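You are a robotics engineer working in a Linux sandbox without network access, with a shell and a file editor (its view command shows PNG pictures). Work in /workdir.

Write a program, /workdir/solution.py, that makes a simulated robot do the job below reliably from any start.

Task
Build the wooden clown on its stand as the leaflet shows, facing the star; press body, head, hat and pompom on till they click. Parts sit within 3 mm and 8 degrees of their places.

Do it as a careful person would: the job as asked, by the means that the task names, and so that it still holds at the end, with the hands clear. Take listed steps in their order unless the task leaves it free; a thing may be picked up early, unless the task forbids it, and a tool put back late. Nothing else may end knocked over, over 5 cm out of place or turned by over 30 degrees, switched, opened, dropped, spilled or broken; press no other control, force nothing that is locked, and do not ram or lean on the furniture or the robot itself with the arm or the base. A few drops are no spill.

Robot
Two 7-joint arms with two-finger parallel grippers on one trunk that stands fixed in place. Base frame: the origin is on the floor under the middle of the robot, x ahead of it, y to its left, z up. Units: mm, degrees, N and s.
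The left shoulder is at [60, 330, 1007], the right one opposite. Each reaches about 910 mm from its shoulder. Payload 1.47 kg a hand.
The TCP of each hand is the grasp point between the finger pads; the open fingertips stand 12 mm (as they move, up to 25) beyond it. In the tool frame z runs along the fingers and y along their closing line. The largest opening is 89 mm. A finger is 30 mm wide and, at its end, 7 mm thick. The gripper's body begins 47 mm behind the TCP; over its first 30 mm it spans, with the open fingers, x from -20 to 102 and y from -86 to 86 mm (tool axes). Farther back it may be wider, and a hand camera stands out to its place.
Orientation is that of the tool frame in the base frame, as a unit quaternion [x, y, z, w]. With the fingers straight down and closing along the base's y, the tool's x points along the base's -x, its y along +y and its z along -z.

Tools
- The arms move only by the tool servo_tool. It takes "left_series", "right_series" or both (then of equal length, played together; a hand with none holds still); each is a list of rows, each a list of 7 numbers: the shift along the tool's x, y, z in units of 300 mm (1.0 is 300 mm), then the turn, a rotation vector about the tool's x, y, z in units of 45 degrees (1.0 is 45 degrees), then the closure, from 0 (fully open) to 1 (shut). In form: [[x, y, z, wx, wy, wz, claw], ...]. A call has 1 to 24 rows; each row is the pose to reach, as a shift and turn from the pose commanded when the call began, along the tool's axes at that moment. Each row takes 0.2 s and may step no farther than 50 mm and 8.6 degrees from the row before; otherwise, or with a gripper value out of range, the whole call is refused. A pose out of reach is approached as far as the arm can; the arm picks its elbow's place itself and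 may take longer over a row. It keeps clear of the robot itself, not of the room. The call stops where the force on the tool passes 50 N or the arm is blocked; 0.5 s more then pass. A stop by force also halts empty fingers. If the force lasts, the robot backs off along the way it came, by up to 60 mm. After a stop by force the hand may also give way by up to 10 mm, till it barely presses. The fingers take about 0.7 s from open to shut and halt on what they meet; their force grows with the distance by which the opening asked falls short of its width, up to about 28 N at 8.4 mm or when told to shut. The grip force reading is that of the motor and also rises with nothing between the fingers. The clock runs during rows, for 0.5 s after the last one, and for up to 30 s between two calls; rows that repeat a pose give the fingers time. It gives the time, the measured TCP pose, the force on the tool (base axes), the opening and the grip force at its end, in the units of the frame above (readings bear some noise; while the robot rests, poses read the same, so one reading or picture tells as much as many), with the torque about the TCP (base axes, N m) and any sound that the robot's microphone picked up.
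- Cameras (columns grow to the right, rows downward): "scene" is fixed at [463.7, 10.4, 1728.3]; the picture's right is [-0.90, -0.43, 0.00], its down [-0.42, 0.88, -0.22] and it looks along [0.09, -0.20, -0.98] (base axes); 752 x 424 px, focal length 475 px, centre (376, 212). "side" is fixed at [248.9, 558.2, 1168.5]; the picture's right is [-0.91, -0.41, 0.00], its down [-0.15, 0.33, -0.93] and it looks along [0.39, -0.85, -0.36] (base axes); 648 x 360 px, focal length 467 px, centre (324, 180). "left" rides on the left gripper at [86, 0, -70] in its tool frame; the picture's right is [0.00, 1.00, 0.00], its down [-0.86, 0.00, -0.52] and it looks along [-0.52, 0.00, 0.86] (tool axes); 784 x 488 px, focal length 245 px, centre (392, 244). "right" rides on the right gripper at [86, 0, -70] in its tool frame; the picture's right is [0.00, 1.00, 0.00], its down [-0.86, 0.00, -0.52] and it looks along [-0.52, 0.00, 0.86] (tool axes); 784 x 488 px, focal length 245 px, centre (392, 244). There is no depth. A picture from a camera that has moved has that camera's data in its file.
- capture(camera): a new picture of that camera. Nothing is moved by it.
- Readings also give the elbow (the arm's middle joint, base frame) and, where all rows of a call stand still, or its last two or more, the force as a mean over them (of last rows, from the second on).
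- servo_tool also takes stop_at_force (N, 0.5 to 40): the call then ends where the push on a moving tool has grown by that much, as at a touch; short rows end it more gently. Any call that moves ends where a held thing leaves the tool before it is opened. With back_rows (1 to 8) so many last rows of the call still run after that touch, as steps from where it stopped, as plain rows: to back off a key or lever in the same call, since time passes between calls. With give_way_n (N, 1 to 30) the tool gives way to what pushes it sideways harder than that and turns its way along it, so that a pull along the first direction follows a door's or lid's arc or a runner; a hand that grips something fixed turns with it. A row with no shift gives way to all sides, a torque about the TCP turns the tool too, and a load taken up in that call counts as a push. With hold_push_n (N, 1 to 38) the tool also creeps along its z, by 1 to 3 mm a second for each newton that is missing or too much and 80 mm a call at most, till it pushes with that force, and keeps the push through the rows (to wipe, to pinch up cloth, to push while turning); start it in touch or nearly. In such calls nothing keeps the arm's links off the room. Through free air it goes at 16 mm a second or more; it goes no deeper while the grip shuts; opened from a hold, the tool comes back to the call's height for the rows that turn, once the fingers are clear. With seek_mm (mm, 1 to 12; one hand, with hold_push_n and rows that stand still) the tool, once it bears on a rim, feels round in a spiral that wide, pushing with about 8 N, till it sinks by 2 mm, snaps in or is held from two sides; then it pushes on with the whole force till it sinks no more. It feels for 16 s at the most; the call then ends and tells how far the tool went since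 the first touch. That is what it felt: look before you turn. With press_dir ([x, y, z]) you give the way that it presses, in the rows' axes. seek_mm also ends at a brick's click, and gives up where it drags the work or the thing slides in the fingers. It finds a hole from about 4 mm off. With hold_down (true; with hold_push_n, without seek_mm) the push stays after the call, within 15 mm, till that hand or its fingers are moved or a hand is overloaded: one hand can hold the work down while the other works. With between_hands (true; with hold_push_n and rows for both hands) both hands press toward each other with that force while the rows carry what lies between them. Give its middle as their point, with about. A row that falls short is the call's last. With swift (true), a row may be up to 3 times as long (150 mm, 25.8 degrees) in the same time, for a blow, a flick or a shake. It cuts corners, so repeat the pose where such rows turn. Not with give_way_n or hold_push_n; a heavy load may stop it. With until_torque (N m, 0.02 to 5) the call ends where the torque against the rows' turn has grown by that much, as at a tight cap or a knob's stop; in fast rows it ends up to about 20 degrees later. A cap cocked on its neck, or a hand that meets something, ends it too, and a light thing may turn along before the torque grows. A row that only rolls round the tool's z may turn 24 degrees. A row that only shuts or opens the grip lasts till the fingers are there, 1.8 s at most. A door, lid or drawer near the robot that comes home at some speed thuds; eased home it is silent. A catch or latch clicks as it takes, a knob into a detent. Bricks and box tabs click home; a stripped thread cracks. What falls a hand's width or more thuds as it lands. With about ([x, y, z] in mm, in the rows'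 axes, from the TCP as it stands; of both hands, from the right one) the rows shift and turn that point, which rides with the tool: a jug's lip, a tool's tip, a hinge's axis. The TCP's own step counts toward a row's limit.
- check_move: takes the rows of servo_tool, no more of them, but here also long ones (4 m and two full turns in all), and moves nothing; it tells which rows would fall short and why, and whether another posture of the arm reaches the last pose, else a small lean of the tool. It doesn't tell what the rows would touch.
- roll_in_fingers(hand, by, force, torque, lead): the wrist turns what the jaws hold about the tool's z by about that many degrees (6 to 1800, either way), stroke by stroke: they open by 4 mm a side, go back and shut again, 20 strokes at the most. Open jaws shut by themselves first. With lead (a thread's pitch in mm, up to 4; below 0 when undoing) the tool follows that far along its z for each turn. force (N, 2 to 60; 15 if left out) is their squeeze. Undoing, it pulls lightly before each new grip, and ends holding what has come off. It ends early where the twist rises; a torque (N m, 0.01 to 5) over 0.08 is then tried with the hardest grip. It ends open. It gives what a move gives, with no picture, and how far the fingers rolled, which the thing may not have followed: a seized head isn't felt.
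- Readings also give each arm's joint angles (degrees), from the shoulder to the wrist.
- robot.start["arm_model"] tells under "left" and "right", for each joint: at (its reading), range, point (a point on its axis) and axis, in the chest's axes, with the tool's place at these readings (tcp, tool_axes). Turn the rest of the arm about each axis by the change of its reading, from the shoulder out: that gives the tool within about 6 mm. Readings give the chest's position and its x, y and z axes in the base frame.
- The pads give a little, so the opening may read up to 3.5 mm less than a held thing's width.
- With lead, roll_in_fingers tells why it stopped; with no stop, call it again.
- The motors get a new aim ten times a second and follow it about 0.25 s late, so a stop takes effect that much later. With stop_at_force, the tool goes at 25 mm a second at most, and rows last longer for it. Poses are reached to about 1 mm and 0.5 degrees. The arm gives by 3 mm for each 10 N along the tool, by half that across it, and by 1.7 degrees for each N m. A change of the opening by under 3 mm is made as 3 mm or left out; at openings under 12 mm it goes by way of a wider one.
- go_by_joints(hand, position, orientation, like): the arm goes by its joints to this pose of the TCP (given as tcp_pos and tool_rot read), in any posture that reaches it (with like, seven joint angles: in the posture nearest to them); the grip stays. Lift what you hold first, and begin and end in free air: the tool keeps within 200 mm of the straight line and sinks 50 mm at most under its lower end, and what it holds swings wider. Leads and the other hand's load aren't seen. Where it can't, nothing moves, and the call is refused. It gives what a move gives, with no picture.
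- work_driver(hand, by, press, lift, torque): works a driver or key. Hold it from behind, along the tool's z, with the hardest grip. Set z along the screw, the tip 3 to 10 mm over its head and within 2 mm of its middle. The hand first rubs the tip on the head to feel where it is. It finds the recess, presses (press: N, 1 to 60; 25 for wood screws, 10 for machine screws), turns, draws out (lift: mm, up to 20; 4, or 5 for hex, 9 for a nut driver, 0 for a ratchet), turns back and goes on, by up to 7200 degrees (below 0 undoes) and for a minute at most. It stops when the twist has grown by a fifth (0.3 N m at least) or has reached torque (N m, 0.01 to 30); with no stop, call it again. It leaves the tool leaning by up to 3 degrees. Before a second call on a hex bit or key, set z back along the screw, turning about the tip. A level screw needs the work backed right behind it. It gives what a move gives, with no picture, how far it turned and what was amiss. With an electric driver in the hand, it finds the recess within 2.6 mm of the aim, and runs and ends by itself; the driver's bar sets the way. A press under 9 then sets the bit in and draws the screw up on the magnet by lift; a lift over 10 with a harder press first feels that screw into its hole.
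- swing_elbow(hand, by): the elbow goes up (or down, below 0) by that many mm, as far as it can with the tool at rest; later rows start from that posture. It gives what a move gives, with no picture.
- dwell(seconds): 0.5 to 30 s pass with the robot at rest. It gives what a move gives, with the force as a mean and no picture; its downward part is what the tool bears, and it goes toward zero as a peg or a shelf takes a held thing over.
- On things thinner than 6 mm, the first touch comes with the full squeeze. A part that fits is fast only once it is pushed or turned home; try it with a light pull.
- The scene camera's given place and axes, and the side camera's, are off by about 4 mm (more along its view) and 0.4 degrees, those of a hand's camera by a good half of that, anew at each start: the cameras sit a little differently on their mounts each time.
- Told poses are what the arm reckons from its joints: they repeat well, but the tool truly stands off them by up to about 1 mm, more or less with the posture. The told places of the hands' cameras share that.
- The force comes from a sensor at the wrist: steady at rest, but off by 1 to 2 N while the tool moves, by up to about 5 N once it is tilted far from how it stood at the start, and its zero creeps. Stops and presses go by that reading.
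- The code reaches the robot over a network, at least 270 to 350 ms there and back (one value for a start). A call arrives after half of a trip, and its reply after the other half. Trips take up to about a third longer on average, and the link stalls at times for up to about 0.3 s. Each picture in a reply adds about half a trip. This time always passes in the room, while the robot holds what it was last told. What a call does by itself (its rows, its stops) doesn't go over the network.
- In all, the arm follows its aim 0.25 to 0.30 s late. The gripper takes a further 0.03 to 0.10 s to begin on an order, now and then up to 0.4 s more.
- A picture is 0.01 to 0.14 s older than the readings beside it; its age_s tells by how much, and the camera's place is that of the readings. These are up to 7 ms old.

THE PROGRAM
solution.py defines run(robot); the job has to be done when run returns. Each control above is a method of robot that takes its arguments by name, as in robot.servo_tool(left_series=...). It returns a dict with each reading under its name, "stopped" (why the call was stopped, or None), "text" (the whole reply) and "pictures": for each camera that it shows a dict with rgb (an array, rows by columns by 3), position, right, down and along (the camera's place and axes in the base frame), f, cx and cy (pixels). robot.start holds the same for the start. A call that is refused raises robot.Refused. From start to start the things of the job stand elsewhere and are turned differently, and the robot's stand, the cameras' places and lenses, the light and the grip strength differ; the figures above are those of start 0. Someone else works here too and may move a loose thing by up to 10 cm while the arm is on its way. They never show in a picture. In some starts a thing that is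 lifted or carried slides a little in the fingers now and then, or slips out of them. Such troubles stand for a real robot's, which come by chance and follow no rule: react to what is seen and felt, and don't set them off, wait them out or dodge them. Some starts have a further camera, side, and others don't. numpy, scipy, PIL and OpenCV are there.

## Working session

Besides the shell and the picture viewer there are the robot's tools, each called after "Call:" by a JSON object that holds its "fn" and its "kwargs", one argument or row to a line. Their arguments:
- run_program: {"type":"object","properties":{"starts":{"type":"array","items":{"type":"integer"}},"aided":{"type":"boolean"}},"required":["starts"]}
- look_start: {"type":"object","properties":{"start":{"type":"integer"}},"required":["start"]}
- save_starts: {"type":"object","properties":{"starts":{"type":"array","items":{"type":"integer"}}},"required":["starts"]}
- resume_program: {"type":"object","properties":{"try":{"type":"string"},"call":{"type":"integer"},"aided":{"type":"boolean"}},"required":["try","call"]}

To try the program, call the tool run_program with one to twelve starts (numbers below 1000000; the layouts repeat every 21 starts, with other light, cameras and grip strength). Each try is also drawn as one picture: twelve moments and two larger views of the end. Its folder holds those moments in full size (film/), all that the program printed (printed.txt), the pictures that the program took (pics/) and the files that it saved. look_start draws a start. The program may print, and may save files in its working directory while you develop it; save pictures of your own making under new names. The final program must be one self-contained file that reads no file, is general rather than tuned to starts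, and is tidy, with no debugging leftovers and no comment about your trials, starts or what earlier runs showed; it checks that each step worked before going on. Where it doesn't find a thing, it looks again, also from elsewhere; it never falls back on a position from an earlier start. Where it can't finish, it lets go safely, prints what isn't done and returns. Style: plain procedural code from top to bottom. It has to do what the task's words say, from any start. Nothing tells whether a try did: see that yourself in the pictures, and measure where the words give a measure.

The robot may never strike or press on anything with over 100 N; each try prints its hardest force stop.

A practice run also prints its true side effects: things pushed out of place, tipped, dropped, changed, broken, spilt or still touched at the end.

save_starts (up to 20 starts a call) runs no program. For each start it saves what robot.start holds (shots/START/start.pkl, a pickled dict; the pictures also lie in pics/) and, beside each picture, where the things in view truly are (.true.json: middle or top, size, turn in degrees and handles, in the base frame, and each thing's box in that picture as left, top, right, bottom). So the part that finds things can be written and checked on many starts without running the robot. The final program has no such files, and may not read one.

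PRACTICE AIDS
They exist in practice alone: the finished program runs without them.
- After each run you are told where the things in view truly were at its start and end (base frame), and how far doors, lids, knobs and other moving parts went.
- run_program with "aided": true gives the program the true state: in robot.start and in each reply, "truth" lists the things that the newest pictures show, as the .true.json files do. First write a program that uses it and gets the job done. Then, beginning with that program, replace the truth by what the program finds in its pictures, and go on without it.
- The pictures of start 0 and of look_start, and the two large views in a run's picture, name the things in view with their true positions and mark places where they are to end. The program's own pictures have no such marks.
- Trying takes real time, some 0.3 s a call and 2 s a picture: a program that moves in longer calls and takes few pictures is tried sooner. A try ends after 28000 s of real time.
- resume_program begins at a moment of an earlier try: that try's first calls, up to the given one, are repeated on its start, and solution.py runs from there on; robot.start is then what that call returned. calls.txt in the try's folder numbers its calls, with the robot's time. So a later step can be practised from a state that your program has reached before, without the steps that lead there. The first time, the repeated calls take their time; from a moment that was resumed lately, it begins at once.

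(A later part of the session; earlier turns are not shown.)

```bash
cd /workdir && for r in runs/016_* runs/017_*; do echo -n "$(basename $r): "; grep -E "SEAT (head|hat|pompom)" $r/log.txt | sed -E 's/^\[([0-9]+)\|[0-9]+\] SEAT ([a-z]+).*TRUE \[([^]]*)\].*tilt ([0-9]+) yaw.*/\2(\3)t\4/; s/  +/ /g; s/pompom/P/; s/head/He/; s/hat/Ha/; s/ [0-9]{3}\. ?\)/)/' | tr '\n' ' '; echo; done | cut -c1-260
```

```text
016_start1: He( -0.1 -3.2)t1 Ha( 1. 0.3)t0 P( 0.4 2.2)t1 He( -0.4 -2.2)t1 P( -0.6 1.9)t1 
016_start10: He( -0.1 -3.)t0 Ha( -1. 0.)t0 P( 0.1 3.)t2 
016_start11: 
016_start12: He( 0.1 -3.)t1 Ha( 0. 0.)t1 P( 0. 0.)t0 He( 0. -2.)t0 P( -0. 1.)t0 
016_start13: He( -0.8 -4.)t3 He( -0.8 -4.)t3 He( 0.2 -4.)t3 Ha( -1. -0.1)t1 P( -2. -0.1)t2 He( -0.8 -3.)t1 P( -2. -0.1)t1 P( -2. -0.1)t1 
016_start20: He( -0.1 -4.)t4 Ha( -0. -1.)t1 P( -3. 0.1)t2 He( -1.1 -3.)t2 P( -2. 0.)t2 P( -2. -1.)t2 
016_start3: He( 1. -1.)t4 He( 1. -1.)t4 He( -1. -2.)t3 Ha( -1. 1.)t2 P( -1. 1.)t1 He( -0.1 -3.)t1 P( -1. 1.)t1 P( 0. 1.)t1 
016_start4: He( 0.7 -5.)t4 He( 0.7 -5.)t4 He( -0.3 -5.1)t4 Ha( -2. -0.3)t1 P( -0.4 3.)t2 He( -0.7 -2.1)t1 P( -0.1 1.)t1 He( -0.7 -2.1)t1 P( -0.1 1.)t1 
016_start7: He( -0.2 -2.2)t1 Ha( 1.3 -0.6)t1 P( 0.4 -0.9)t1 He( 0.2 -3.2)t1 P( 0.4 -0.9)t1 P( 0.4 -0.9)t1 
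016_start8: He( -0. -3.)t0 Ha( 1. -0.)t1 P( 1. 1.)t1 He( 1. -3.)t1 P( 1. 1.)t1 P( 1. 1.)t1 
017_start10: He( -0.1 -2.)t1 Ha( 0. 0.)t0 P(-212.8 -48.6 8. )t180 P( 5.1 3.8)t4 
017_start11: He( 1. -2.)t3 Ha( 1. 1.)t1 P( 1. 3.)t2 He( -0. -2.)t2 P( 1. 2.)t2 P( 1. 2.)t2 
017_start14: He( 0.1 -3.)t1 Ha( 0. 0.)t0 P( 1. 0.)t1 He( 0.1 -3.)t1 P( 1. 0.)t1 P( 1. 0.)t1 
017_start15: He( 0.4 -4.)t2 He( 0.4 -4.)t2 He( 0.4 -4.)t1 Ha( 0.1 -1.)t0 P( 0.1 -1.)t1 He( 0.3 -3.)t1 P( 0.1 -1.)t1 P( 0.1 -1.)t1 
017_start16: 
017_start17: He( -0.8 -3.1)t0 Ha( -1. -0.1)t0 P( -1. -0.1)t1 He( -0.7 -3.1)t1 P( -1. -0.1)t1 P( -1. -0.1)t1 
017_start18: He( 0.2 -2.)t0 Ha( -1.2 1.9)t2 P( -1.2 1.9)t1 He( -0.8 -2.1)t1 P( -1.2 1.9)t1 P( -1.2 1.9)t1 He( 0.2 -2.)t1 P( -0.2 2.)t1 
017_start19: He( -0. -2.8)t0 Ha( -0.7 0.7)t1 P( -0.7 0.7)t1 He( -0.7 -2.1)t1 P( -1.4 1.4)t1 He( -0. -2.8)t1 He( -0. -2.8)t1 P( -0.7 0.7)t1 He( -0. -2.8)t1 P( -0.7 0.7)t1 P( -0.7 0.7)t1 
017_start20: He( 2. -4.)t5 He( 2. -4.)t5 He( 1. -4.)t4 Ha( 3. -2.)t3 P( 3. -2.)t3 He( 1. -3.)t2 P( 3. -2.)t2 P( 3. -2.)t2 
017_start5: He( 0.3 -4.1)t3 Ha( 0. 0.)t1 P( 0. 0.)t0 He( -0.5 -3.)t0 P( 0. 0.)t0 P( 0. 0.)t0 
```

```bash
cd /workdir && ls && wc -l src/*.py && cat src/a_head.py src/a_log.py
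```

```text
ba_dev.py
bench.py
build.py
calfit.py
crop.py
crops.py
dev.py
e.py
e1.py
e2.py
e3.py
e4.py
e5.py
ed.py
geo.py
groups.py
hard.py
kin.py
lg
lib0.py
lib1.py
mkroom.py
mont.py
pics
pom.py
pom2.py
pom3.py
py
raw.py
rooms
runs
shapefit.py
shapes.tpl
shapevals.pkl
shots
show_truth.py
solution.py
src
src_014
src_015
src_016
src_017
start0
tp.py
v.py
when.py
x_collect.py
x_survey.py
   112 src/a_head.py
    28 src/a_log.py
    62 src/b_shapes.py
    43 src/b_shapes2.py
    90 src/b_shapes3.py
   300 src/c_vision.py
   264 src/c_vision2.py
   429 src/d_arms.py
   198 src/e_survey.py
   425 src/f_plan.py
   650 src/g_hands.py
   177 src/h_job.py
  2778 total
"""Builds the wooden clown on its stand.

The hand cameras survey the table and calibrate themselves, and a model of every part is fitted
to the pictures.  Each part is then picked up, passed to the other hand or set down again where
the first grip does not suit its place, lined up over its peg while the free hand watches,
lowered by feel, pressed home if it clicks, and checked.

Units are mm, degrees and N.  A pose is a 4 x 4 matrix in the base frame.
"""
import cv2
import numpy as np
from scipy import ndimage
from scipy.sparse.csgraph import dijkstra
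from scipy.spatial import ConvexHull, KDTree
from scipy.spatial.transform import Rotation

HANDS = ('right', 'left')
OTHER = {'right': 'left', 'left': 'right'}
FULL_OPENING = 88.9
UP = np.array([0.0, 0.0, 1.0])
RNG = np.random.default_rng(0)

STEPS = dict(      # the leaflet: each part's seats on the stand (x, y, z, turn), how far its peg goes in, and whose it is
    shoe=dict(seats=((-15, 0, 14.5, 0), (15, 0, 14.5, 0)), entry=59.5, carrier='stand'),
    frill=dict(seats=((-15, 0, 26.8, 0), (15, 0, 26.8, 0)), entry=47.2, carrier='stand'),
    bead=dict(seats=((-15, 0, 35, 0), (15, 0, 35, 0)), entry=39, carrier='stand'),
    body=dict(seats=((0, 0, 59.6, 0),), entry=14.4, carrier='stand'),
    arm=dict(seats=((-19, 0, 98.2, 180), (19, 0, 98.2, 0)), entry=10.4, carrier='body'),
    ruff=dict(seats=((0, 0, 113, 0),), entry=22.5, carrier='body'),
    head=dict(seats=((0, 0, 122.4, 0),), entry=13.2, carrier='body'),
    hair=dict(seats=((0, 0, 162.4, 0),), entry=20, carrier='head'),
    hat=dict(seats=((0, 0, 170.6, 0),), entry=11.8, carrier='head'),
    pompom=dict(seats=((0, 0, 196.6, 0),), entry=7, carrier='hat'),
    balloon=dict(seats=((42, 28, 2, 0),), entry=12, carrier='stand'))
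CLICKING = dict(body=(52.8, 8), head=(39.9, 5.8), hat=(25.9, 5), pompom=(16, 0))   # top face and width of the peg on it
LOOSE = ('shoe', 'frill', 'bead', 'ruff', 'hair', 'balloon')
ROUND = ('frill', 'bead', 'ruff', 'hair', 'hat', 'pompom', 'balloon')
TWO_SIDED = ('frill', 'bead', 'ruff', 'hair')

LINK = {}      # the robot, and how many clicks it has heard
ARMS = {}      # for each hand: its kinematic chain, its readings, its camera and what it holds
ROOM = {}      # table, wall, leaflet and clutter, as surveyed
THINGS = []    # the stand, the rack and the parts, as last seen


# ---------------------------------------------------------------- poses

def frame(position=(0, 0, 0), rotation=np.eye(3)):
    """A pose, or an array of poses, from positions and rotation matrices."""
    position, rotation = np.asarray(position, float), np.asarray(rotation, float)
    pose = np.zeros(np.broadcast_shapes(position.shape[:-1], rotation.shape[:-2]) + (4, 4))
    pose[..., :3, :3], pose[..., :3, 3], pose[..., 3, 3] = rotation, position, 1
    return pose


def turn(axes, *angles):
    """Rotation matrices for successive turns about the moving axes, as in turn('ZY', 90, 45)."""
    angles = np.stack(np.broadcast_arrays(*angles), -1)
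    matrices = Rotation.from_euler(axes, angles.reshape(-1, len(axes)), degrees=True).as_matrix()
    return matrices.reshape(angles.shape[:-1] + (3, 3))


def from_vector(vector):
    return Rotation.from_rotvec(vector, degrees=True).as_matrix()


def to_vector(rotation):
    return Rotation.from_matrix(rotation).as_rotvec(degrees=True)


def invert(pose):
    back = np.swapaxes(pose[..., :3, :3], -1, -2)
    return frame(-(back @ pose[..., :3, 3:])[..., 0], back)


def apply(pose, points):
    """Points (n x 3) carried by a pose, or by each of several poses."""
    return points @ np.swapaxes(pose[..., :3, :3], -1, -2) + pose[..., None, :3, 3]


def shifted(pose, shift):
    return frame(pose[..., :3, 3] + shift, pose[..., :3, :3])


def backed(tools, distance):
    return shifted(tools, -distance * tools[..., :3, 2])


def length(vectors):
    return np.sqrt((np.asarray(vectors) ** 2).sum(-1))


def unit(vectors):
    return vectors / (length(vectors)[..., None] + 1e-12)


def angle_between(a, b):
    return np.degrees(np.arccos(np.clip((unit(a) * unit(b)).sum(-1), -1, 1)))


def swing_between(a, b):
    """The least turn that takes one direction to another."""
    return from_vector(unit(np.cross(a, b)) * angle_between(a, b)[..., None])


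def heading(vector):
    return np.degrees(np.arctan2(vector[..., 1], vector[..., 0]))


def aim(azimuth, tilt, roll=0.0):
    """Tool axes with the fingers tilted from straight down towards an azimuth; camera uppermost at no roll."""
    return turn('ZY', azimuth, -np.asarray(tilt)) @ np.diag([1.0, -1.0, -1.0]) @ turn('Z', roll)
import json, time, pickle  # DEV
from PIL import Image  # DEV
np.set_printoptions(precision=1, suppress=True, linewidth=220)  # DEV
DEV = dict(count=0, tag='', t0=time.time())  # DEV
def log(*words): print('[%.0f|%.0f]' % (LINK.get('time', 0), time.process_time()), *words, flush=True, file=DEV.get('out') or DEV.setdefault('out', open('log.txt', 'w')))  # DEV
def remarks(reply): return ' | '.join(l for l in reply['text'].split('\n') if not l.startswith(('left_', 'right_', 'chest', 'time', 'truth')))[:400]  # DEV
def keep(picture, shot):  # DEV
    DEV['count'] += 1  # DEV
    picture['name'] = name = 'p%03d' % DEV['count']  # DEV
    DEV['truth'] = shot.get('truth')  # DEV
    Image.fromarray(picture['raw']).save(name + '.png', compress_level=1)  # DEV
    state = dict(hand=picture['hand'], told=picture['told'], pose=picture['pose'], f=picture['f'], centre=picture['centre'], truth=shot.get('truth'), tag=DEV['tag'], time=LINK['time'],  # DEV
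                 arms={h: {k: ARMS[h].get(k) for k in ('pose', 'opening', 'joints', 'mount', 'table', 'grip')} for h in HANDS},  # DEV
                 things=[{k: v for k, v in t.items() if k in ('kind', 'pose', 'seat', 'lost', 'fallen', 'inspected', 'clicked', 'score', 'fault', 'misses')} for t in THINGS], room={k: v for k, v in ROOM.items() if k != 'clutter'}, loads={h: next((i for i, t in enumerate(THINGS) if t is ARMS[h]['load']), None) for h in HANDS})  # DEV
    pickle.dump(state, open(name + '.pkl', 'wb'))  # DEV
    log('picture', name, picture['hand'], DEV['tag'])  # DEV
KIND = {'doll stand': 'stand', 'clown shoe': 'shoe', 'ankle frill': 'frill', 'striped leg bead': 'bead', 'clown body': 'body', 'clown arm': 'arm', 'neck ruff': 'ruff', 'clown head': 'head', 'yarn hair ring': 'hair', 'clown hat': 'hat', 'pompom': 'pompom', 'wooden balloon': 'balloon'}  # DEV
def true_of(thing):  # DEV
    here = apply(thing['pose'], MODELS[thing['kind']]['box'][None])[0]  # DEV
    return min([t for t in DEV.get('truth') or [] if KIND.get(t['name']) == thing['kind']], key=lambda t: length(here - t['centre']), default=None), here  # DEV
def truth_error(thing):  # DEV
    t, here = true_of(thing)  # DEV
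    if t is None: return ''  # DEV
    return '<err %s tilt %.0f/%.0f yaw %.0f>' % (here - t['centre'], angle_between(thing['pose'][:3, 2], UP), t['tilt'], 0 if thing['kind'] in ROUND else (heading(thing['pose'][:3, 0]) - t['yaw'] + 180) % 360 - 180)  # DEV
def true_seat(thing):  # DEV
    t, s = true_of(thing)[0], true_of(the('stand'))[0]  # DEV
    if t is None or s is None: return ''  # DEV
    return '%s size %s tilt %s yaw %.0f' % ((np.array(t['centre']) - np.r_[s['centre'][:2], 740]) @ turn('Z', s['yaw']), t['size'], t['tilt'], (t['yaw'] - s['yaw'] + 180) % 360 - 180)  # DEV
```

```bash
cd /workdir && cat src/h_job.py
```

```text
# ---------------------------------------------------------------- the job

ACTIONS = {'pick': pick, 'pass': pass_over, 'set down': set_down, 'mount': mount, 'shove': shove}


def free_seats(kind):
    taken = [thing['seat'][0, 3] for thing in placed_things() if thing['kind'] == kind]
    return [seat for seat in seats_of(kind) if seat[0, 3] not in taken]


def unfinished(kind):
    """The parts of a kind that are still to be worked on, the most pressing first."""
    parts = [thing for thing in THINGS if thing['kind'] == kind
             and ('seat' not in thing or thing['fault'] and thing.get('corrections', 0) + thing.get('searches', 0) < 5)]
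    return sorted(parts, key=lambda part: (not holder_of(part), 'seat' not in part, part.get('setbacks', 0) // 3,
                                           not part.get('fallen'), not part.get('lost')))


def needs_a_look(part):
    doubtful = part['kind'] in MARKED or part.get('fallen') or part['score'] < SURE[part['kind']]
    return doubtful and not part.get('looked') and not holder_of(part)


def carry_out(part, moves):
    for move in moves:
        DEV['tag'] = part['kind'] + ' ' + move['action']; log('==', DEV['tag'], move['hand'], 'tilt %.0f' % angle_between((move.get('place', np.eye(4)) @ move.get('grip', move.get('tool')))[:3, 2], -UP), 'width', move.get('width'))  # DEV
        ACTIONS[move['action']](part, move)
    for arm in ARMS.values():
        arm['barred'] = []


def set_aside(part):
    """Takes a part of a later step out of the way, if it lies where the growing clown would hem it in."""
    stand = the('stand')
    if stand.get('lost') or part.get('lost') or length((centre_of(part) - centre_of(stand))[:2]) > 150:
        return
    moves = plan_aside(part)
    if moves and needs_a_look(part):
        inspect(part)
        return set_aside(part)
    carry_out(part, moves)


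def move_balloon(part):
    """Plants the balloon in another hole of its rack, if that lets a hand get at a part; tells whether it does."""
    balloon, step = the('balloon'), STEPS['balloon']
    former, costs = balloon['pose'], {}
    if (balloon is part or balloon.get('lost') or 'seat' in balloon or balloon.get('moves', 0) > 2 or former[2, 2] < 0.9
            or length(centre_of(balloon) - centre_of(part)) > 220 or the('rack').get('lost')):
        return False
    for along in RACK_HOLES:
        balloon['pose'] = the('rack')['pose'] @ frame((along, 0, 2))
        if length(balloon['pose'][:3, 3] - former[:3, 3]) > 30:
            costs[along] = pick_cost(part) + pick_cost(balloon)
    balloon['pose'] = former
    if not np.isfinite(min(costs.values())):
        return False
    log('move balloon', costs)  # DEV
    STEPS['balloon'] = dict(seats=((min(costs, key=costs.get), 0, 2, 0),), entry=14, carrier='rack')
    try:
        work(['balloon'])
    finally:
        STEPS['balloon'] = step
        balloon.pop('seat', None)
        balloon.update(moves=balloon.get('moves', 0) + 1, corrections=0, misses=0, tries=0)
        part['misses'] = 0
    return True


def check_clown():
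    """Looks the clown over for parts that have been turned or knocked off since they were placed."""
    DEV['tag'] = 'check'  # DEV
    parts = [part for part in placed_things() if part['kind'] in ('shoe', 'arm', 'head', 'pompom', 'balloon')]
    height = 97 if 'seat' in the('body') else 40
    pictures = views_of(the('stand')['pose'][:3, 3] + height * UP, (70, 70, 45), parts) if parts else []
    for part in parts if pictures else []:
        part['corrections'] = 1
        judge_seat(part, pictures)


def advance(part):
    """Does the next thing that a part needs."""
    for thing in THINGS:
        if thing.get('lost') and (thing['pose'] is not None or thing is part or thing['kind'] == 'stand'):
            return find_again(thing)
    if ROOM.pop('jostled', False):
        return check_clown()
    if 'seat' in part:
        return put_right(part)
    if needs_a_look(part):
        return inspect(part)
    hand = holder_of(part)
    failures = part.get('setbacks', 0) - ARMS[hand]['since'] if hand else 0
    seats = [place_of(part['kind'], seat) for seat in free_seats(part['kind'])]
    moves = plan_moves(part, seats, failures > 2) if (failures < 6 if hand else part.get('misses', 0) < 4) else []
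    if not moves and hand:
        return put_away(hand)
    if not moves and not part.get('looked'):
        return inspect(part)
    if not moves:
        moves = plan_shove(part, obstacles_besides(part))
        if not (moves and moves[0]['frees'] and part.get('shoves', 0) < 2) and move_balloon(part):
            return
    if not moves:
        raise Setback('no hand gets at the %s' % part['kind'])
    carry_out(part, moves)


def attempt(action, part):
    """Does something to a part, with nothing else in the hands; a setback is told and counted."""
    try:
        for hand in HANDS:
            if ARMS[hand]['load'] is not part:
                put_away(hand)
        action(part)
    except Setback as setback:
        log('SETBACK', setback)  # DEV
        DEV['setbacks'] = DEV.get('setbacks', 0) + 1  # DEV
        print(setback)
        part['setbacks'] = part.get('setbacks', 0) + 1
    except Exception:  # DEV
        import traceback; log('EXCEPTION', traceback.format_exc()); print(traceback.format_exc()[-300:])  # DEV
        DEV['setbacks'] = DEV.get('setbacks', 0) + 5  # DEV


def work(kinds):
    """Works on the earliest part of some steps that needs it; tells whether they all come to sit as they should."""
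    while True:
        due = [part for kind in kinds for part in unfinished(kind)]
        if not due:
            return True
        if DEV.get('setbacks', 0) > 26 or LINK['time'] > 4200: return False  # DEV
        due[0]['tries'] = due[0].get('tries', 0) + 1
        if due[0]['tries'] > 40 or any(thing.get('lost') and thing.get('searches', 0) > 2 for thing in THINGS):
            return False
        attempt(advance, due[0])


def build():
    """Follows the leaflet step by step, and then checks the clown till nothing more has to be mended."""
    kinds = list(STEPS)
    for done in range(1, len(kinds) + 1):
        for part in [thing for thing in THINGS if thing['kind'] in kinds[done:-1]]:
            attempt(set_aside, part)
        if not work(kinds[:done]):
            return
    for _ in range(3):
        attempt(lambda stand: check_clown(), the('stand'))
        corrections = sum(part.get('corrections', 0) for part in THINGS)
        if not work(kinds) or corrections == sum(part.get('corrections', 0) for part in THINGS):
            return


def clear_hands():
    for hand in HANDS:
        try:
            put_away(hand)
            park(hand)
        except Setback as setback:
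            print(setback)


def run(robot):
    LINK['robot'] = robot
    build_models()
    build_colour_table()
    load_arms(robot.start)
    try:
        survey(robot.start)
        build()
    except Setback as setback:
        print(setback)
    clear_hands()
    left = [thing for thing in THINGS if thing['kind'] in STEPS and ('seat' not in thing or thing['fault'])]
    for part in left:
        print('not done: the %s %s' % (part['kind'], part['fault'] if 'seat' in part else 'is not mounted'))
    print('the clown is built' if THINGS and not left else 'the clown is not finished')
```

```bash
cd /workdir && sed -n 1,330p src/g_hands.py
```

```text
# ---------------------------------------------------------------- keeping track of things

STAND_LEEWAY = (np.eye(3), (2, 2, 0.3), (0.05, 0.05, 2))
CARRIER_LEEWAY = (np.eye(3), (1.5, 1.5, 1), (0.7, 0.7, 2))
PLACED_LEEWAY = (np.eye(3), (1, 1, 1.5), (2, 2, 8))
MARKED = (*SPINS, 'pompom')                                     # only small marks show how these lie
PLAIN = ('stand', 'shoe', 'body', 'head', 'arm', 'balloon')     # these show a sharp outline from all sides


def the(kind):
    return next(thing for thing in THINGS if thing['kind'] == kind)


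def placed_things():
    return [thing for thing in THINGS if 'seat' in thing]


def is_missing(thing):
    """Whether the last fit showed that a thing is not where it was thought to be."""
    least = 0.55 if thing['kind'] == 'stand' else 0.42 if thing['kind'] in PLAIN else 0.3
    return thing['shown'] >= 25 and thing['support'] < least


def misfit(kind, pose, place):
    """How far a part is off a place: sideways, upward, tilted, and turned about the upright."""
    off = invert(place) @ pose
    if kind in TWO_SIDED and off[2, 2] < 0:
        off = off @ flip(kind)
    return length(off[:2, 3]), off[2, 3], angle_between(off[:3, 2], UP), 0.0 if kind in ROUND else heading(off[:3, 0])


def aligned(kind, place, pose):
    """A place, turned as a round part already is."""
    if kind not in ROUND:
        return place
    place = place @ flip(kind) if kind in TWO_SIDED and pose[2, 2] < 0 else place
    return place @ frame(rotation=turn('Z', to_vector(place[:3, :3].T @ pose[:3, :3])[2]))


def place_of(kind, seat):
    """Where a seat is now: on what carries it, and turned as the stand has it."""
    carrier = the(STEPS[kind]['carrier'])
    if carrier['kind'] in SLABS:
        return carrier['pose'] @ seat
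    return frame((carrier['pose'] @ invert(carrier['seat']) @ seat)[:3, 3], (the('stand')['pose'] @ seat)[:3, :3])


def views_of(spot, slopes, things=()):
    """Close pictures of a spot from several sides, each at its own angle from straight down."""
    pictures = []
    for hand in sorted(HANDS, key=lambda hand: length(spot - ARMS[hand]['pivots'][0])):
        if ARMS[hand]['load'] is None and len(pictures) < len(slopes):
            park(OTHER[hand])
            for i, slope in list(enumerate(slopes))[len(pictures):]:
                azimuth = heading(spot - ARMS[hand]['pivots'][0]) + (-45, 45, 0)[i % 3]
                try:
                    pictures.append(watch(hand, spot, aim(azimuth, slope)[:, 2], things, pictures))
                except NoWay:
                    break
    return pictures


def check_presence(thing, picture):
    """Fits a thing to a new picture, if it is about where it was; else it counts as lost."""
    former = dict(thing)
    axes, shifts, turns = leeway_at_rest(thing)
    leeway = (axes, np.minimum(shifts, (4, 4, 0.4)), np.minimum(turns, (1.5, 1.5, 6)))
    fit([picture], [thing], [leeway], known_things(thing), anchor=picture['hand'])
    moved = length(centre_of(thing) - centre_of(former))
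    log('still there?', thing['kind'], 'support %.2f of %d moved' % (thing['support'], thing['shown']), centre_of(thing) - centre_of(former), to_vector(thing['pose'][:3, :3] @ former['pose'][:3, :3].T), truth_error(thing))  # DEV
    if is_missing(thing) or moved > 8:
        thing.update(pose=former['pose'], lost='seat' not in thing, looked=False)
        raise Setback('the %s is not where it was' % thing['kind'])
    if thing['kind'] == 'stand':
        move_stand(former['pose'])


def move_stand(former, but=()):
    """Carries the placed parts along with the stand."""
    for thing in placed_things():
        if all(thing is not other for other in but):
            thing['pose'] = the('stand')['pose'] @ invert(former) @ thing['pose']


def inspect(part):
    """Looks closely at how a loose part lies."""
    kind = part['kind']
    slopes = (62, 62, 62) if kind == 'shoe' else (55, 55, 10)[:2 + (kind in MARKED)]
    pictures = views_of(centre_of(part), slopes, [part])
    part['looked'] = True
    if pictures:
        around = known_things(part)
        rival = look_for(pictures, kind, around, centre_of(part), 25, anywhere=True)
        best = refine(pictures, dict(part), around)
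        if rival and rival['score'] > best['score'] + 0.05 * (kind not in LYING):
            best = rival
        if kind in LYING:
            best = best_spin(pictures, best, around, MODELS[kind]['rests'])
        if kind == 'pompom':
            best['pose'] = set_on_table(kind, np.eye(3), centre_of(best), anywhere=True)
            turn_to_tufts(pictures, refine(pictures, best, around), around, 0.5 if part.get('fallen') else 1.0)
            refine(pictures, best, around)
        best = settle(pictures, best, around)
        part.update(pose=best['pose'], score=best['score'], lost=best['score'] < SURE[kind] - 0.3)
        log('inspected', kind, 'score %.2f' % best['score'], truth_error(part))  # DEV


def search(thing, pictures, near, reach):
    """Looks for a lost thing in some pictures, and closer at a doubtful find; tells whether it is found."""
    kind, former = thing['kind'], thing['pose']
    around = [other for other in known_things(thing) if kind != 'stand' or 'seat' not in other]
    finds = []
    for anywhere in (False, True)[:1 + (kind != 'stand')]:
        finds += filter(None, [look_for(pictures, kind, around, near, reach, anywhere, 10)])
        if finds and finds[0]['score'] > SURE[kind] and not thing.get('fallen'):
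            break
    finds.sort(key=lambda find: -find['score'] - 0.05 * (find['pose'][2, 2] > 0.999))
    for i, find in enumerate(finds):
        fresh = i == 0 or length(centre_of(find) - centre_of(finds[0])) > 25
        if SURE[kind] - 0.55 < find['score'] < SURE[kind] and kind != 'stand' and fresh:
            THINGS.append(find)
            try:
                inspect(find)
            finally:
                THINGS.pop()
        if fresh and find['score'] > SURE[kind] - (0.3 if kind == 'stand' else 0.2):
            log('found again', kind, centre_of(find), 'score %.2f' % find['score'], truth_error(find))  # DEV
            thing.update(pose=find['pose'], score=find['score'], lost=False, looked=find.get('looked', False))
            if 'seat' in thing and misfit(kind, thing['pose'], place_of(kind, thing['seat']))[0] > 4:
                del thing['seat']
            if kind == 'stand' and former is not None:
                move_stand(former)
            return True
    return False


def find_again(thing):
    """Looks for a lost thing: near where it was, keeping above wherever it may be now, then all over the table."""
    clutter = ROOM['clutter']
    try:
        if thing['pose'] is not None:
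            spot = centre_of(thing) * [1, 1, 0] + (ROOM['top'] + 10) * UP
            tall = points_of([thing] + placed_things() * (thing['kind'] == 'stand'))[:, 2].max()
            lid = spot + np.mgrid[-130:131:13, -130:131:13, 0:1].reshape(3, -1).T
            lid[:, 2] = tall = ROOM['top'] + 45 if thing.get('fallen') else tall
            for arm in ARMS.values():
                lid = lid[distance_to(hand_pieces(arm['opening']), apply(invert(arm['pose']), lid)) > 30]
            ROOM['clutter'] = np.r_[clutter, lid[length(lid[:, :2] - spot[:2]) < 135]]
            pictures = views_of(spot * [1, 1, 0] + (tall + 30) * UP, (25, 25, 10))
            ROOM['clutter'] = clutter
            if search(thing, pictures, spot, 190):
                return
        for hand in HANDS:
            put_away(hand)
        if not search(thing, sweep(25), np.zeros(3), np.inf):
            thing.update(lost='seat' not in thing, searches=thing.get('searches', 0) + 1)
            raise Setback('the %s is nowhere to be seen' % thing['kind'])
    finally:
        if not thing['lost']:
            clutter = clutter[distance_to(MODELS[thing['kind']]['core'], apply(invert(thing['pose']), clutter)) > 12]
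        ROOM['clutter'] = clutter


def hold_leeway(hand, slide=1.0, twist=1.0):
    """How far a held part may be off, in units of a snug hold.  It slides down the pads, along the first axis."""
    across = ARMS[hand]['pose'][:3, 1]
    down = unit(across * across[2] - UP + 0.01 * ARMS[hand]['pose'][:3, 2])
    return (np.stack([down, across, np.cross(down, across)], 1), (1.1 * slide, 0.5, 0.7 + 0.4 * twist),
            (0.5 + 0.7 * twist, 1.2 * twist, 0.5 + 0.7 * twist))


def slid_pose(hand, pictures):
    """Of the poses to which a held part may have slid, the one that best agrees with the pictures."""
    arm, count = ARMS[hand], 400
    grips, pads = arm['grip'][None], frame((fingertip(arm['opening']) - 6) * UP)
    for scale in (1, 0.6, 0.3, 0.15):
        steps = RNG.normal(0, scale, (count, 6)) * (4, 0.3, 4, 4, 18, 4)
        grips = pads @ frame(steps[:, :3], from_vector(steps[:, 3:])) @ invert(pads) @ np.resize(grips, (count, 4, 4))
        grips = grips[np.argsort(-likeness(pictures, arm['load']['kind'], arm['pose'] @ grips))[:10]]
    return arm['pose'] @ grips[0]


def measure_hold(hand, pictures):
    """Finds how a part sits in a hand, and tells whether it has slid much.  One picture only shows a clear slide."""
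    arm = ARMS[hand]
    part, around = arm['load'], known_things(arm['load'])
    kind, settled = part['kind'], arm['pose'] @ arm['settled']
    best = snug = refine(pictures, dict(part, pose=settled), around, (4, 3, 2, 2), hand, hold_leeway(hand))
    margin = (0.03 if kind in PLAIN else 0.08) * (1 + (len(pictures) == 1))
    rivals = [(shifted(settled, 4 * hold_leeway(hand)[0][:, 0]), 1), (part['pose'], 6)]
    if kind == 'pompom':
        turned = dict(snug)
        if turn_to_tufts(pictures, turned, around, 0.8):
            best, rivals = refine(pictures, turned, around, (4, 3, 2, 2), hand, hold_leeway(hand, 2, 6)), []
    elif snug['support'] < 0.7:
        rivals.append((slid_pose(hand, pictures), 6))
    for pose, twist in rivals:
        rival = refine(pictures, dict(part, pose=pose), around, (8, 6, 4, 3, 2), hand, hold_leeway(hand, 3, twist))
        log('  rival score %.2f support %.2f against %.2f %.2f' % (rival['score'], rival['support'], best['score'], best['support']), truth_error(rival))  # DEV
        if rival['support'] > max(best['support'] + margin, 0.5) and rival['score'] > best['score']:
            best = rival
    side, height, tilt, spin = misfit(kind, best['pose'], part['pose'])
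    slid = length(centre_of(best) - centre_of(part)) > 4 or max(tilt, abs(spin)) > 11
    change = invert(arm['pose']) @ best['pose'] @ invert(arm['grip'])  # DEV
    log('hold', kind, len(pictures), 'support %.2f of %d score %.2f' % (best['support'], best['shown'], best['score']), 'shift', (centre_of(best) - centre_of(part)) @ arm['pose'][:3, :3], 'turn', to_vector(change[:3, :3]), truth_error(best), 'LOOSE' * (best is not snug), 'SLID' * int(slid), 'marked %.2f' % best['marked'] if kind in SPINS else '')  # DEV
    if is_missing(best):
        carry_loads(take_readings(LINK['robot'].dwell(seconds=1.5)))
        if abs(arm['opening'] - arm['width']) > 4 or len(pictures) > 1 and best['support'] < 0.2:
            put_away(hand)
            raise Setback('the %s is not seen in the %s hand' % (kind, hand))
    elif best is not snug or len(pictures) > 1:
        arm['grip'], part['pose'] = invert(arm['pose']) @ best['pose'], best['pose']
        if best is not snug or len(pictures) > 2:
            arm['settled'] = arm['grip']
        return slid
    return False


def check_hold(hand, pictures):
    if measure_hold(hand, pictures):
        raise Setback('the %s has slid in the fingers' % ARMS[hand]['load']['kind'])


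def measure_seat(part, seat, pictures, hand):
    """Fits a part with the stand and with what carries it; gives its seat in the base frame, as a hand reckons."""
    stand, carrier = the('stand'), the(STEPS[part['kind']]['carrier'])
    things = [part, stand] + [carrier] * (carrier is not stand)
    leeways = [hold_leeway(hand) if holder_of(part) else PLACED_LEEWAY, STAND_LEEWAY, CARRIER_LEEWAY]
    formers = [thing['pose'] for thing in things]
    fit(pictures, things, leeways[:len(things)], known_things(*things), (6, 4, 3, 2, 2), hand)
    log('  fitted', ' '.join('%s %.2f/%d %s' % (t['kind'], t['support'], t['shown'], truth_error(t)) for t in things), 'spread', part.get('spread', np.zeros(6)).round(1))  # DEV
    if is_missing(carrier):
        if stand['support'] < 0.6:
            for thing, pose in zip(things, formers):
                thing['pose'] = pose
            stand['lost'] = True
            raise Setback('the stand is not where it was')
        things.pop()['pose'] = formers[2]
    move_stand(formers[1], things)
    if holder_of(part):
        ARMS[hand]['grip'] = invert(ARMS[hand]['pose']) @ part['pose']
    return place_of(part['kind'], seat)


def hanging_pose(kind, place, pictures):
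    """Of the poses in which a part may hang on its peg, the one that best agrees with the pictures."""
    count, entry = 500, STEPS[kind]['entry']
    steps = np.c_[RNG.uniform(0, entry, count), RNG.normal(0, 3, (count, 2)), RNG.uniform(-180, 180, count)]
    steps[::2, 0] = 0
    for scale in (1, 0.4, 0):
        poses = place @ frame(np.clip(steps[:, :1], 0, entry + 2) * UP, turn('XYZ', *steps[:, 1:].T))
        order = np.argsort(-likeness(pictures, kind, poses))
        steps = steps[order[np.arange(count) % 10]] + RNG.normal(0, scale, (count, 4)) * (3, 3, 3, 8)
    return poses[order[0]]


def judge_seat(part, pictures):
    """Notes as a placed part's fault what the pictures show to be wrong with it; more lenient after each correction."""
    kind, hand, around = part['kind'], pictures[0]['hand'], known_things(part)
    part['pose'] = place_of(kind, part['seat'])
    place = measure_seat(part, part['seat'], pictures, hand)
    if part['support'] < 0.75:
        rival = dict(kind=kind, pose=hanging_pose(kind, place, pictures))
        refine(pictures, rival, around, (4, 3, 2, 2), hand, (np.eye(3), (1, 1, 2), (4, 4, 8)))
        log('  hanging support %.2f against %.2f' % (rival['support'], part['support']), truth_error(rival))  # DEV
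        if rival['support'] > max(part['support'] + 0.1, 0.5):
            part.update(pose=rival['pose'], support=rival['support'])
    if kind == 'head' and spin_to_marks(pictures, part, around):
        refine(pictures, part, around, (4, 3, 2, 2), hand, PLACED_LEEWAY)
    side, height, tilt, spin = misfit(kind, part['pose'], place)
    leniency = min(part.get('corrections', 0), 3)
    if is_missing(part) or side > 4 or tilt > 25:
        part['fault'] = 'is off its peg'
    elif abs(spin) > 3.5 + (0.5 if kind == 'arm' else 1.0) * leniency:
        part['fault'] = 'sits askew'
    elif kind == 'head' and part['marked'] < 0.25 and not leniency:
        part['fault'] = 'is not checked'
    elif kind in CLICKING and not part['clicked']:
        part['fault'] = 'has not clicked'
    elif height > 2.1 + 0.3 * leniency:
        part['fault'] = 'sits askew'
    else:
        part['fault'] = None
    log('SEAT', kind, 'side %.1f height %.1f tilt %.1f spin %.1f' % (side, height, tilt, spin), part['fault'], 'TRUE', true_seat(part))  # DEV
    return place


# ---------------------------------------------------------------- handling

def go_to(hand, pose, posture):
    joints, reached = inverse(hand, pose, posture, 14)
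    if not reached[0]:
        raise Setback('the %s arm does not reach' % hand)
    travel(hand, joints[0])


def feel_to(hand, goal, force=6.0, stride=5.0):
    """Moves the tool straight to a pose, or till it touches, and leaves no push; tells how far it stays short."""
    arm = ARMS[hand]
    free = arm['force']
    for _ in range(4):
        before = arm['pose'][:3, 3]
        stopped = glide(hand, [goal], stride, stop_at_force=force)['stopped']
        short = (goal - arm['pose'])[:3, 3]
        if not stopped or length(arm['pose'][:3, 3] - before) < 1.5:
            break
    if not stopped and length(short) > 1.2 and (free - arm['force']) @ unit(short) > 1.5:
        glide(hand, [shifted(arm['pose'], -0.8 * short)])
    return length(short)


def press(hand):
    """Pushes straight down, harder and harder, until a click is heard or the hand slides; then eases off."""
    arm, clicks = ARMS[hand], LINK['clicks']
    start, free, asked = arm['pose'][:3, 3], arm['force'], np.zeros(3)
    for _ in range(24):
        step = -2.2 * UP + 0.3 * (arm['force'] - free) * [1, 1, 0]
        if glide(hand, [shifted(arm['pose'], step)], rest=1)['stopped']:
            return
        asked += step
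        if LINK['clicks'] > clicks or start[2] - arm['pose'][2, 3] > 5.5 or (arm['force'] - free)[2] > 43:
            break
    log('pressed', 'F', arm['force'] - free, 'moved', arm['pose'][:3, 3] - start, 'asked', asked, 'CLICK' * (LINK['clicks'] > clicks))  # DEV
    glide(hand, [shifted(arm['pose'], 0.92 * (arm['pose'][:3, 3] - start - asked))], 6)


def roomy_opening(tool, width, obstacles):
    """The widest useful opening that leaves the fingers as much room as a narrow one."""
    openings = [min(width + extra, FULL_OPENING) for extra in (PLAY, 14, 22)]
    gaps = [min(hand_gap(np.array([tool, backed(tool, 20)]), opening, obstacles, 5).min(),
```

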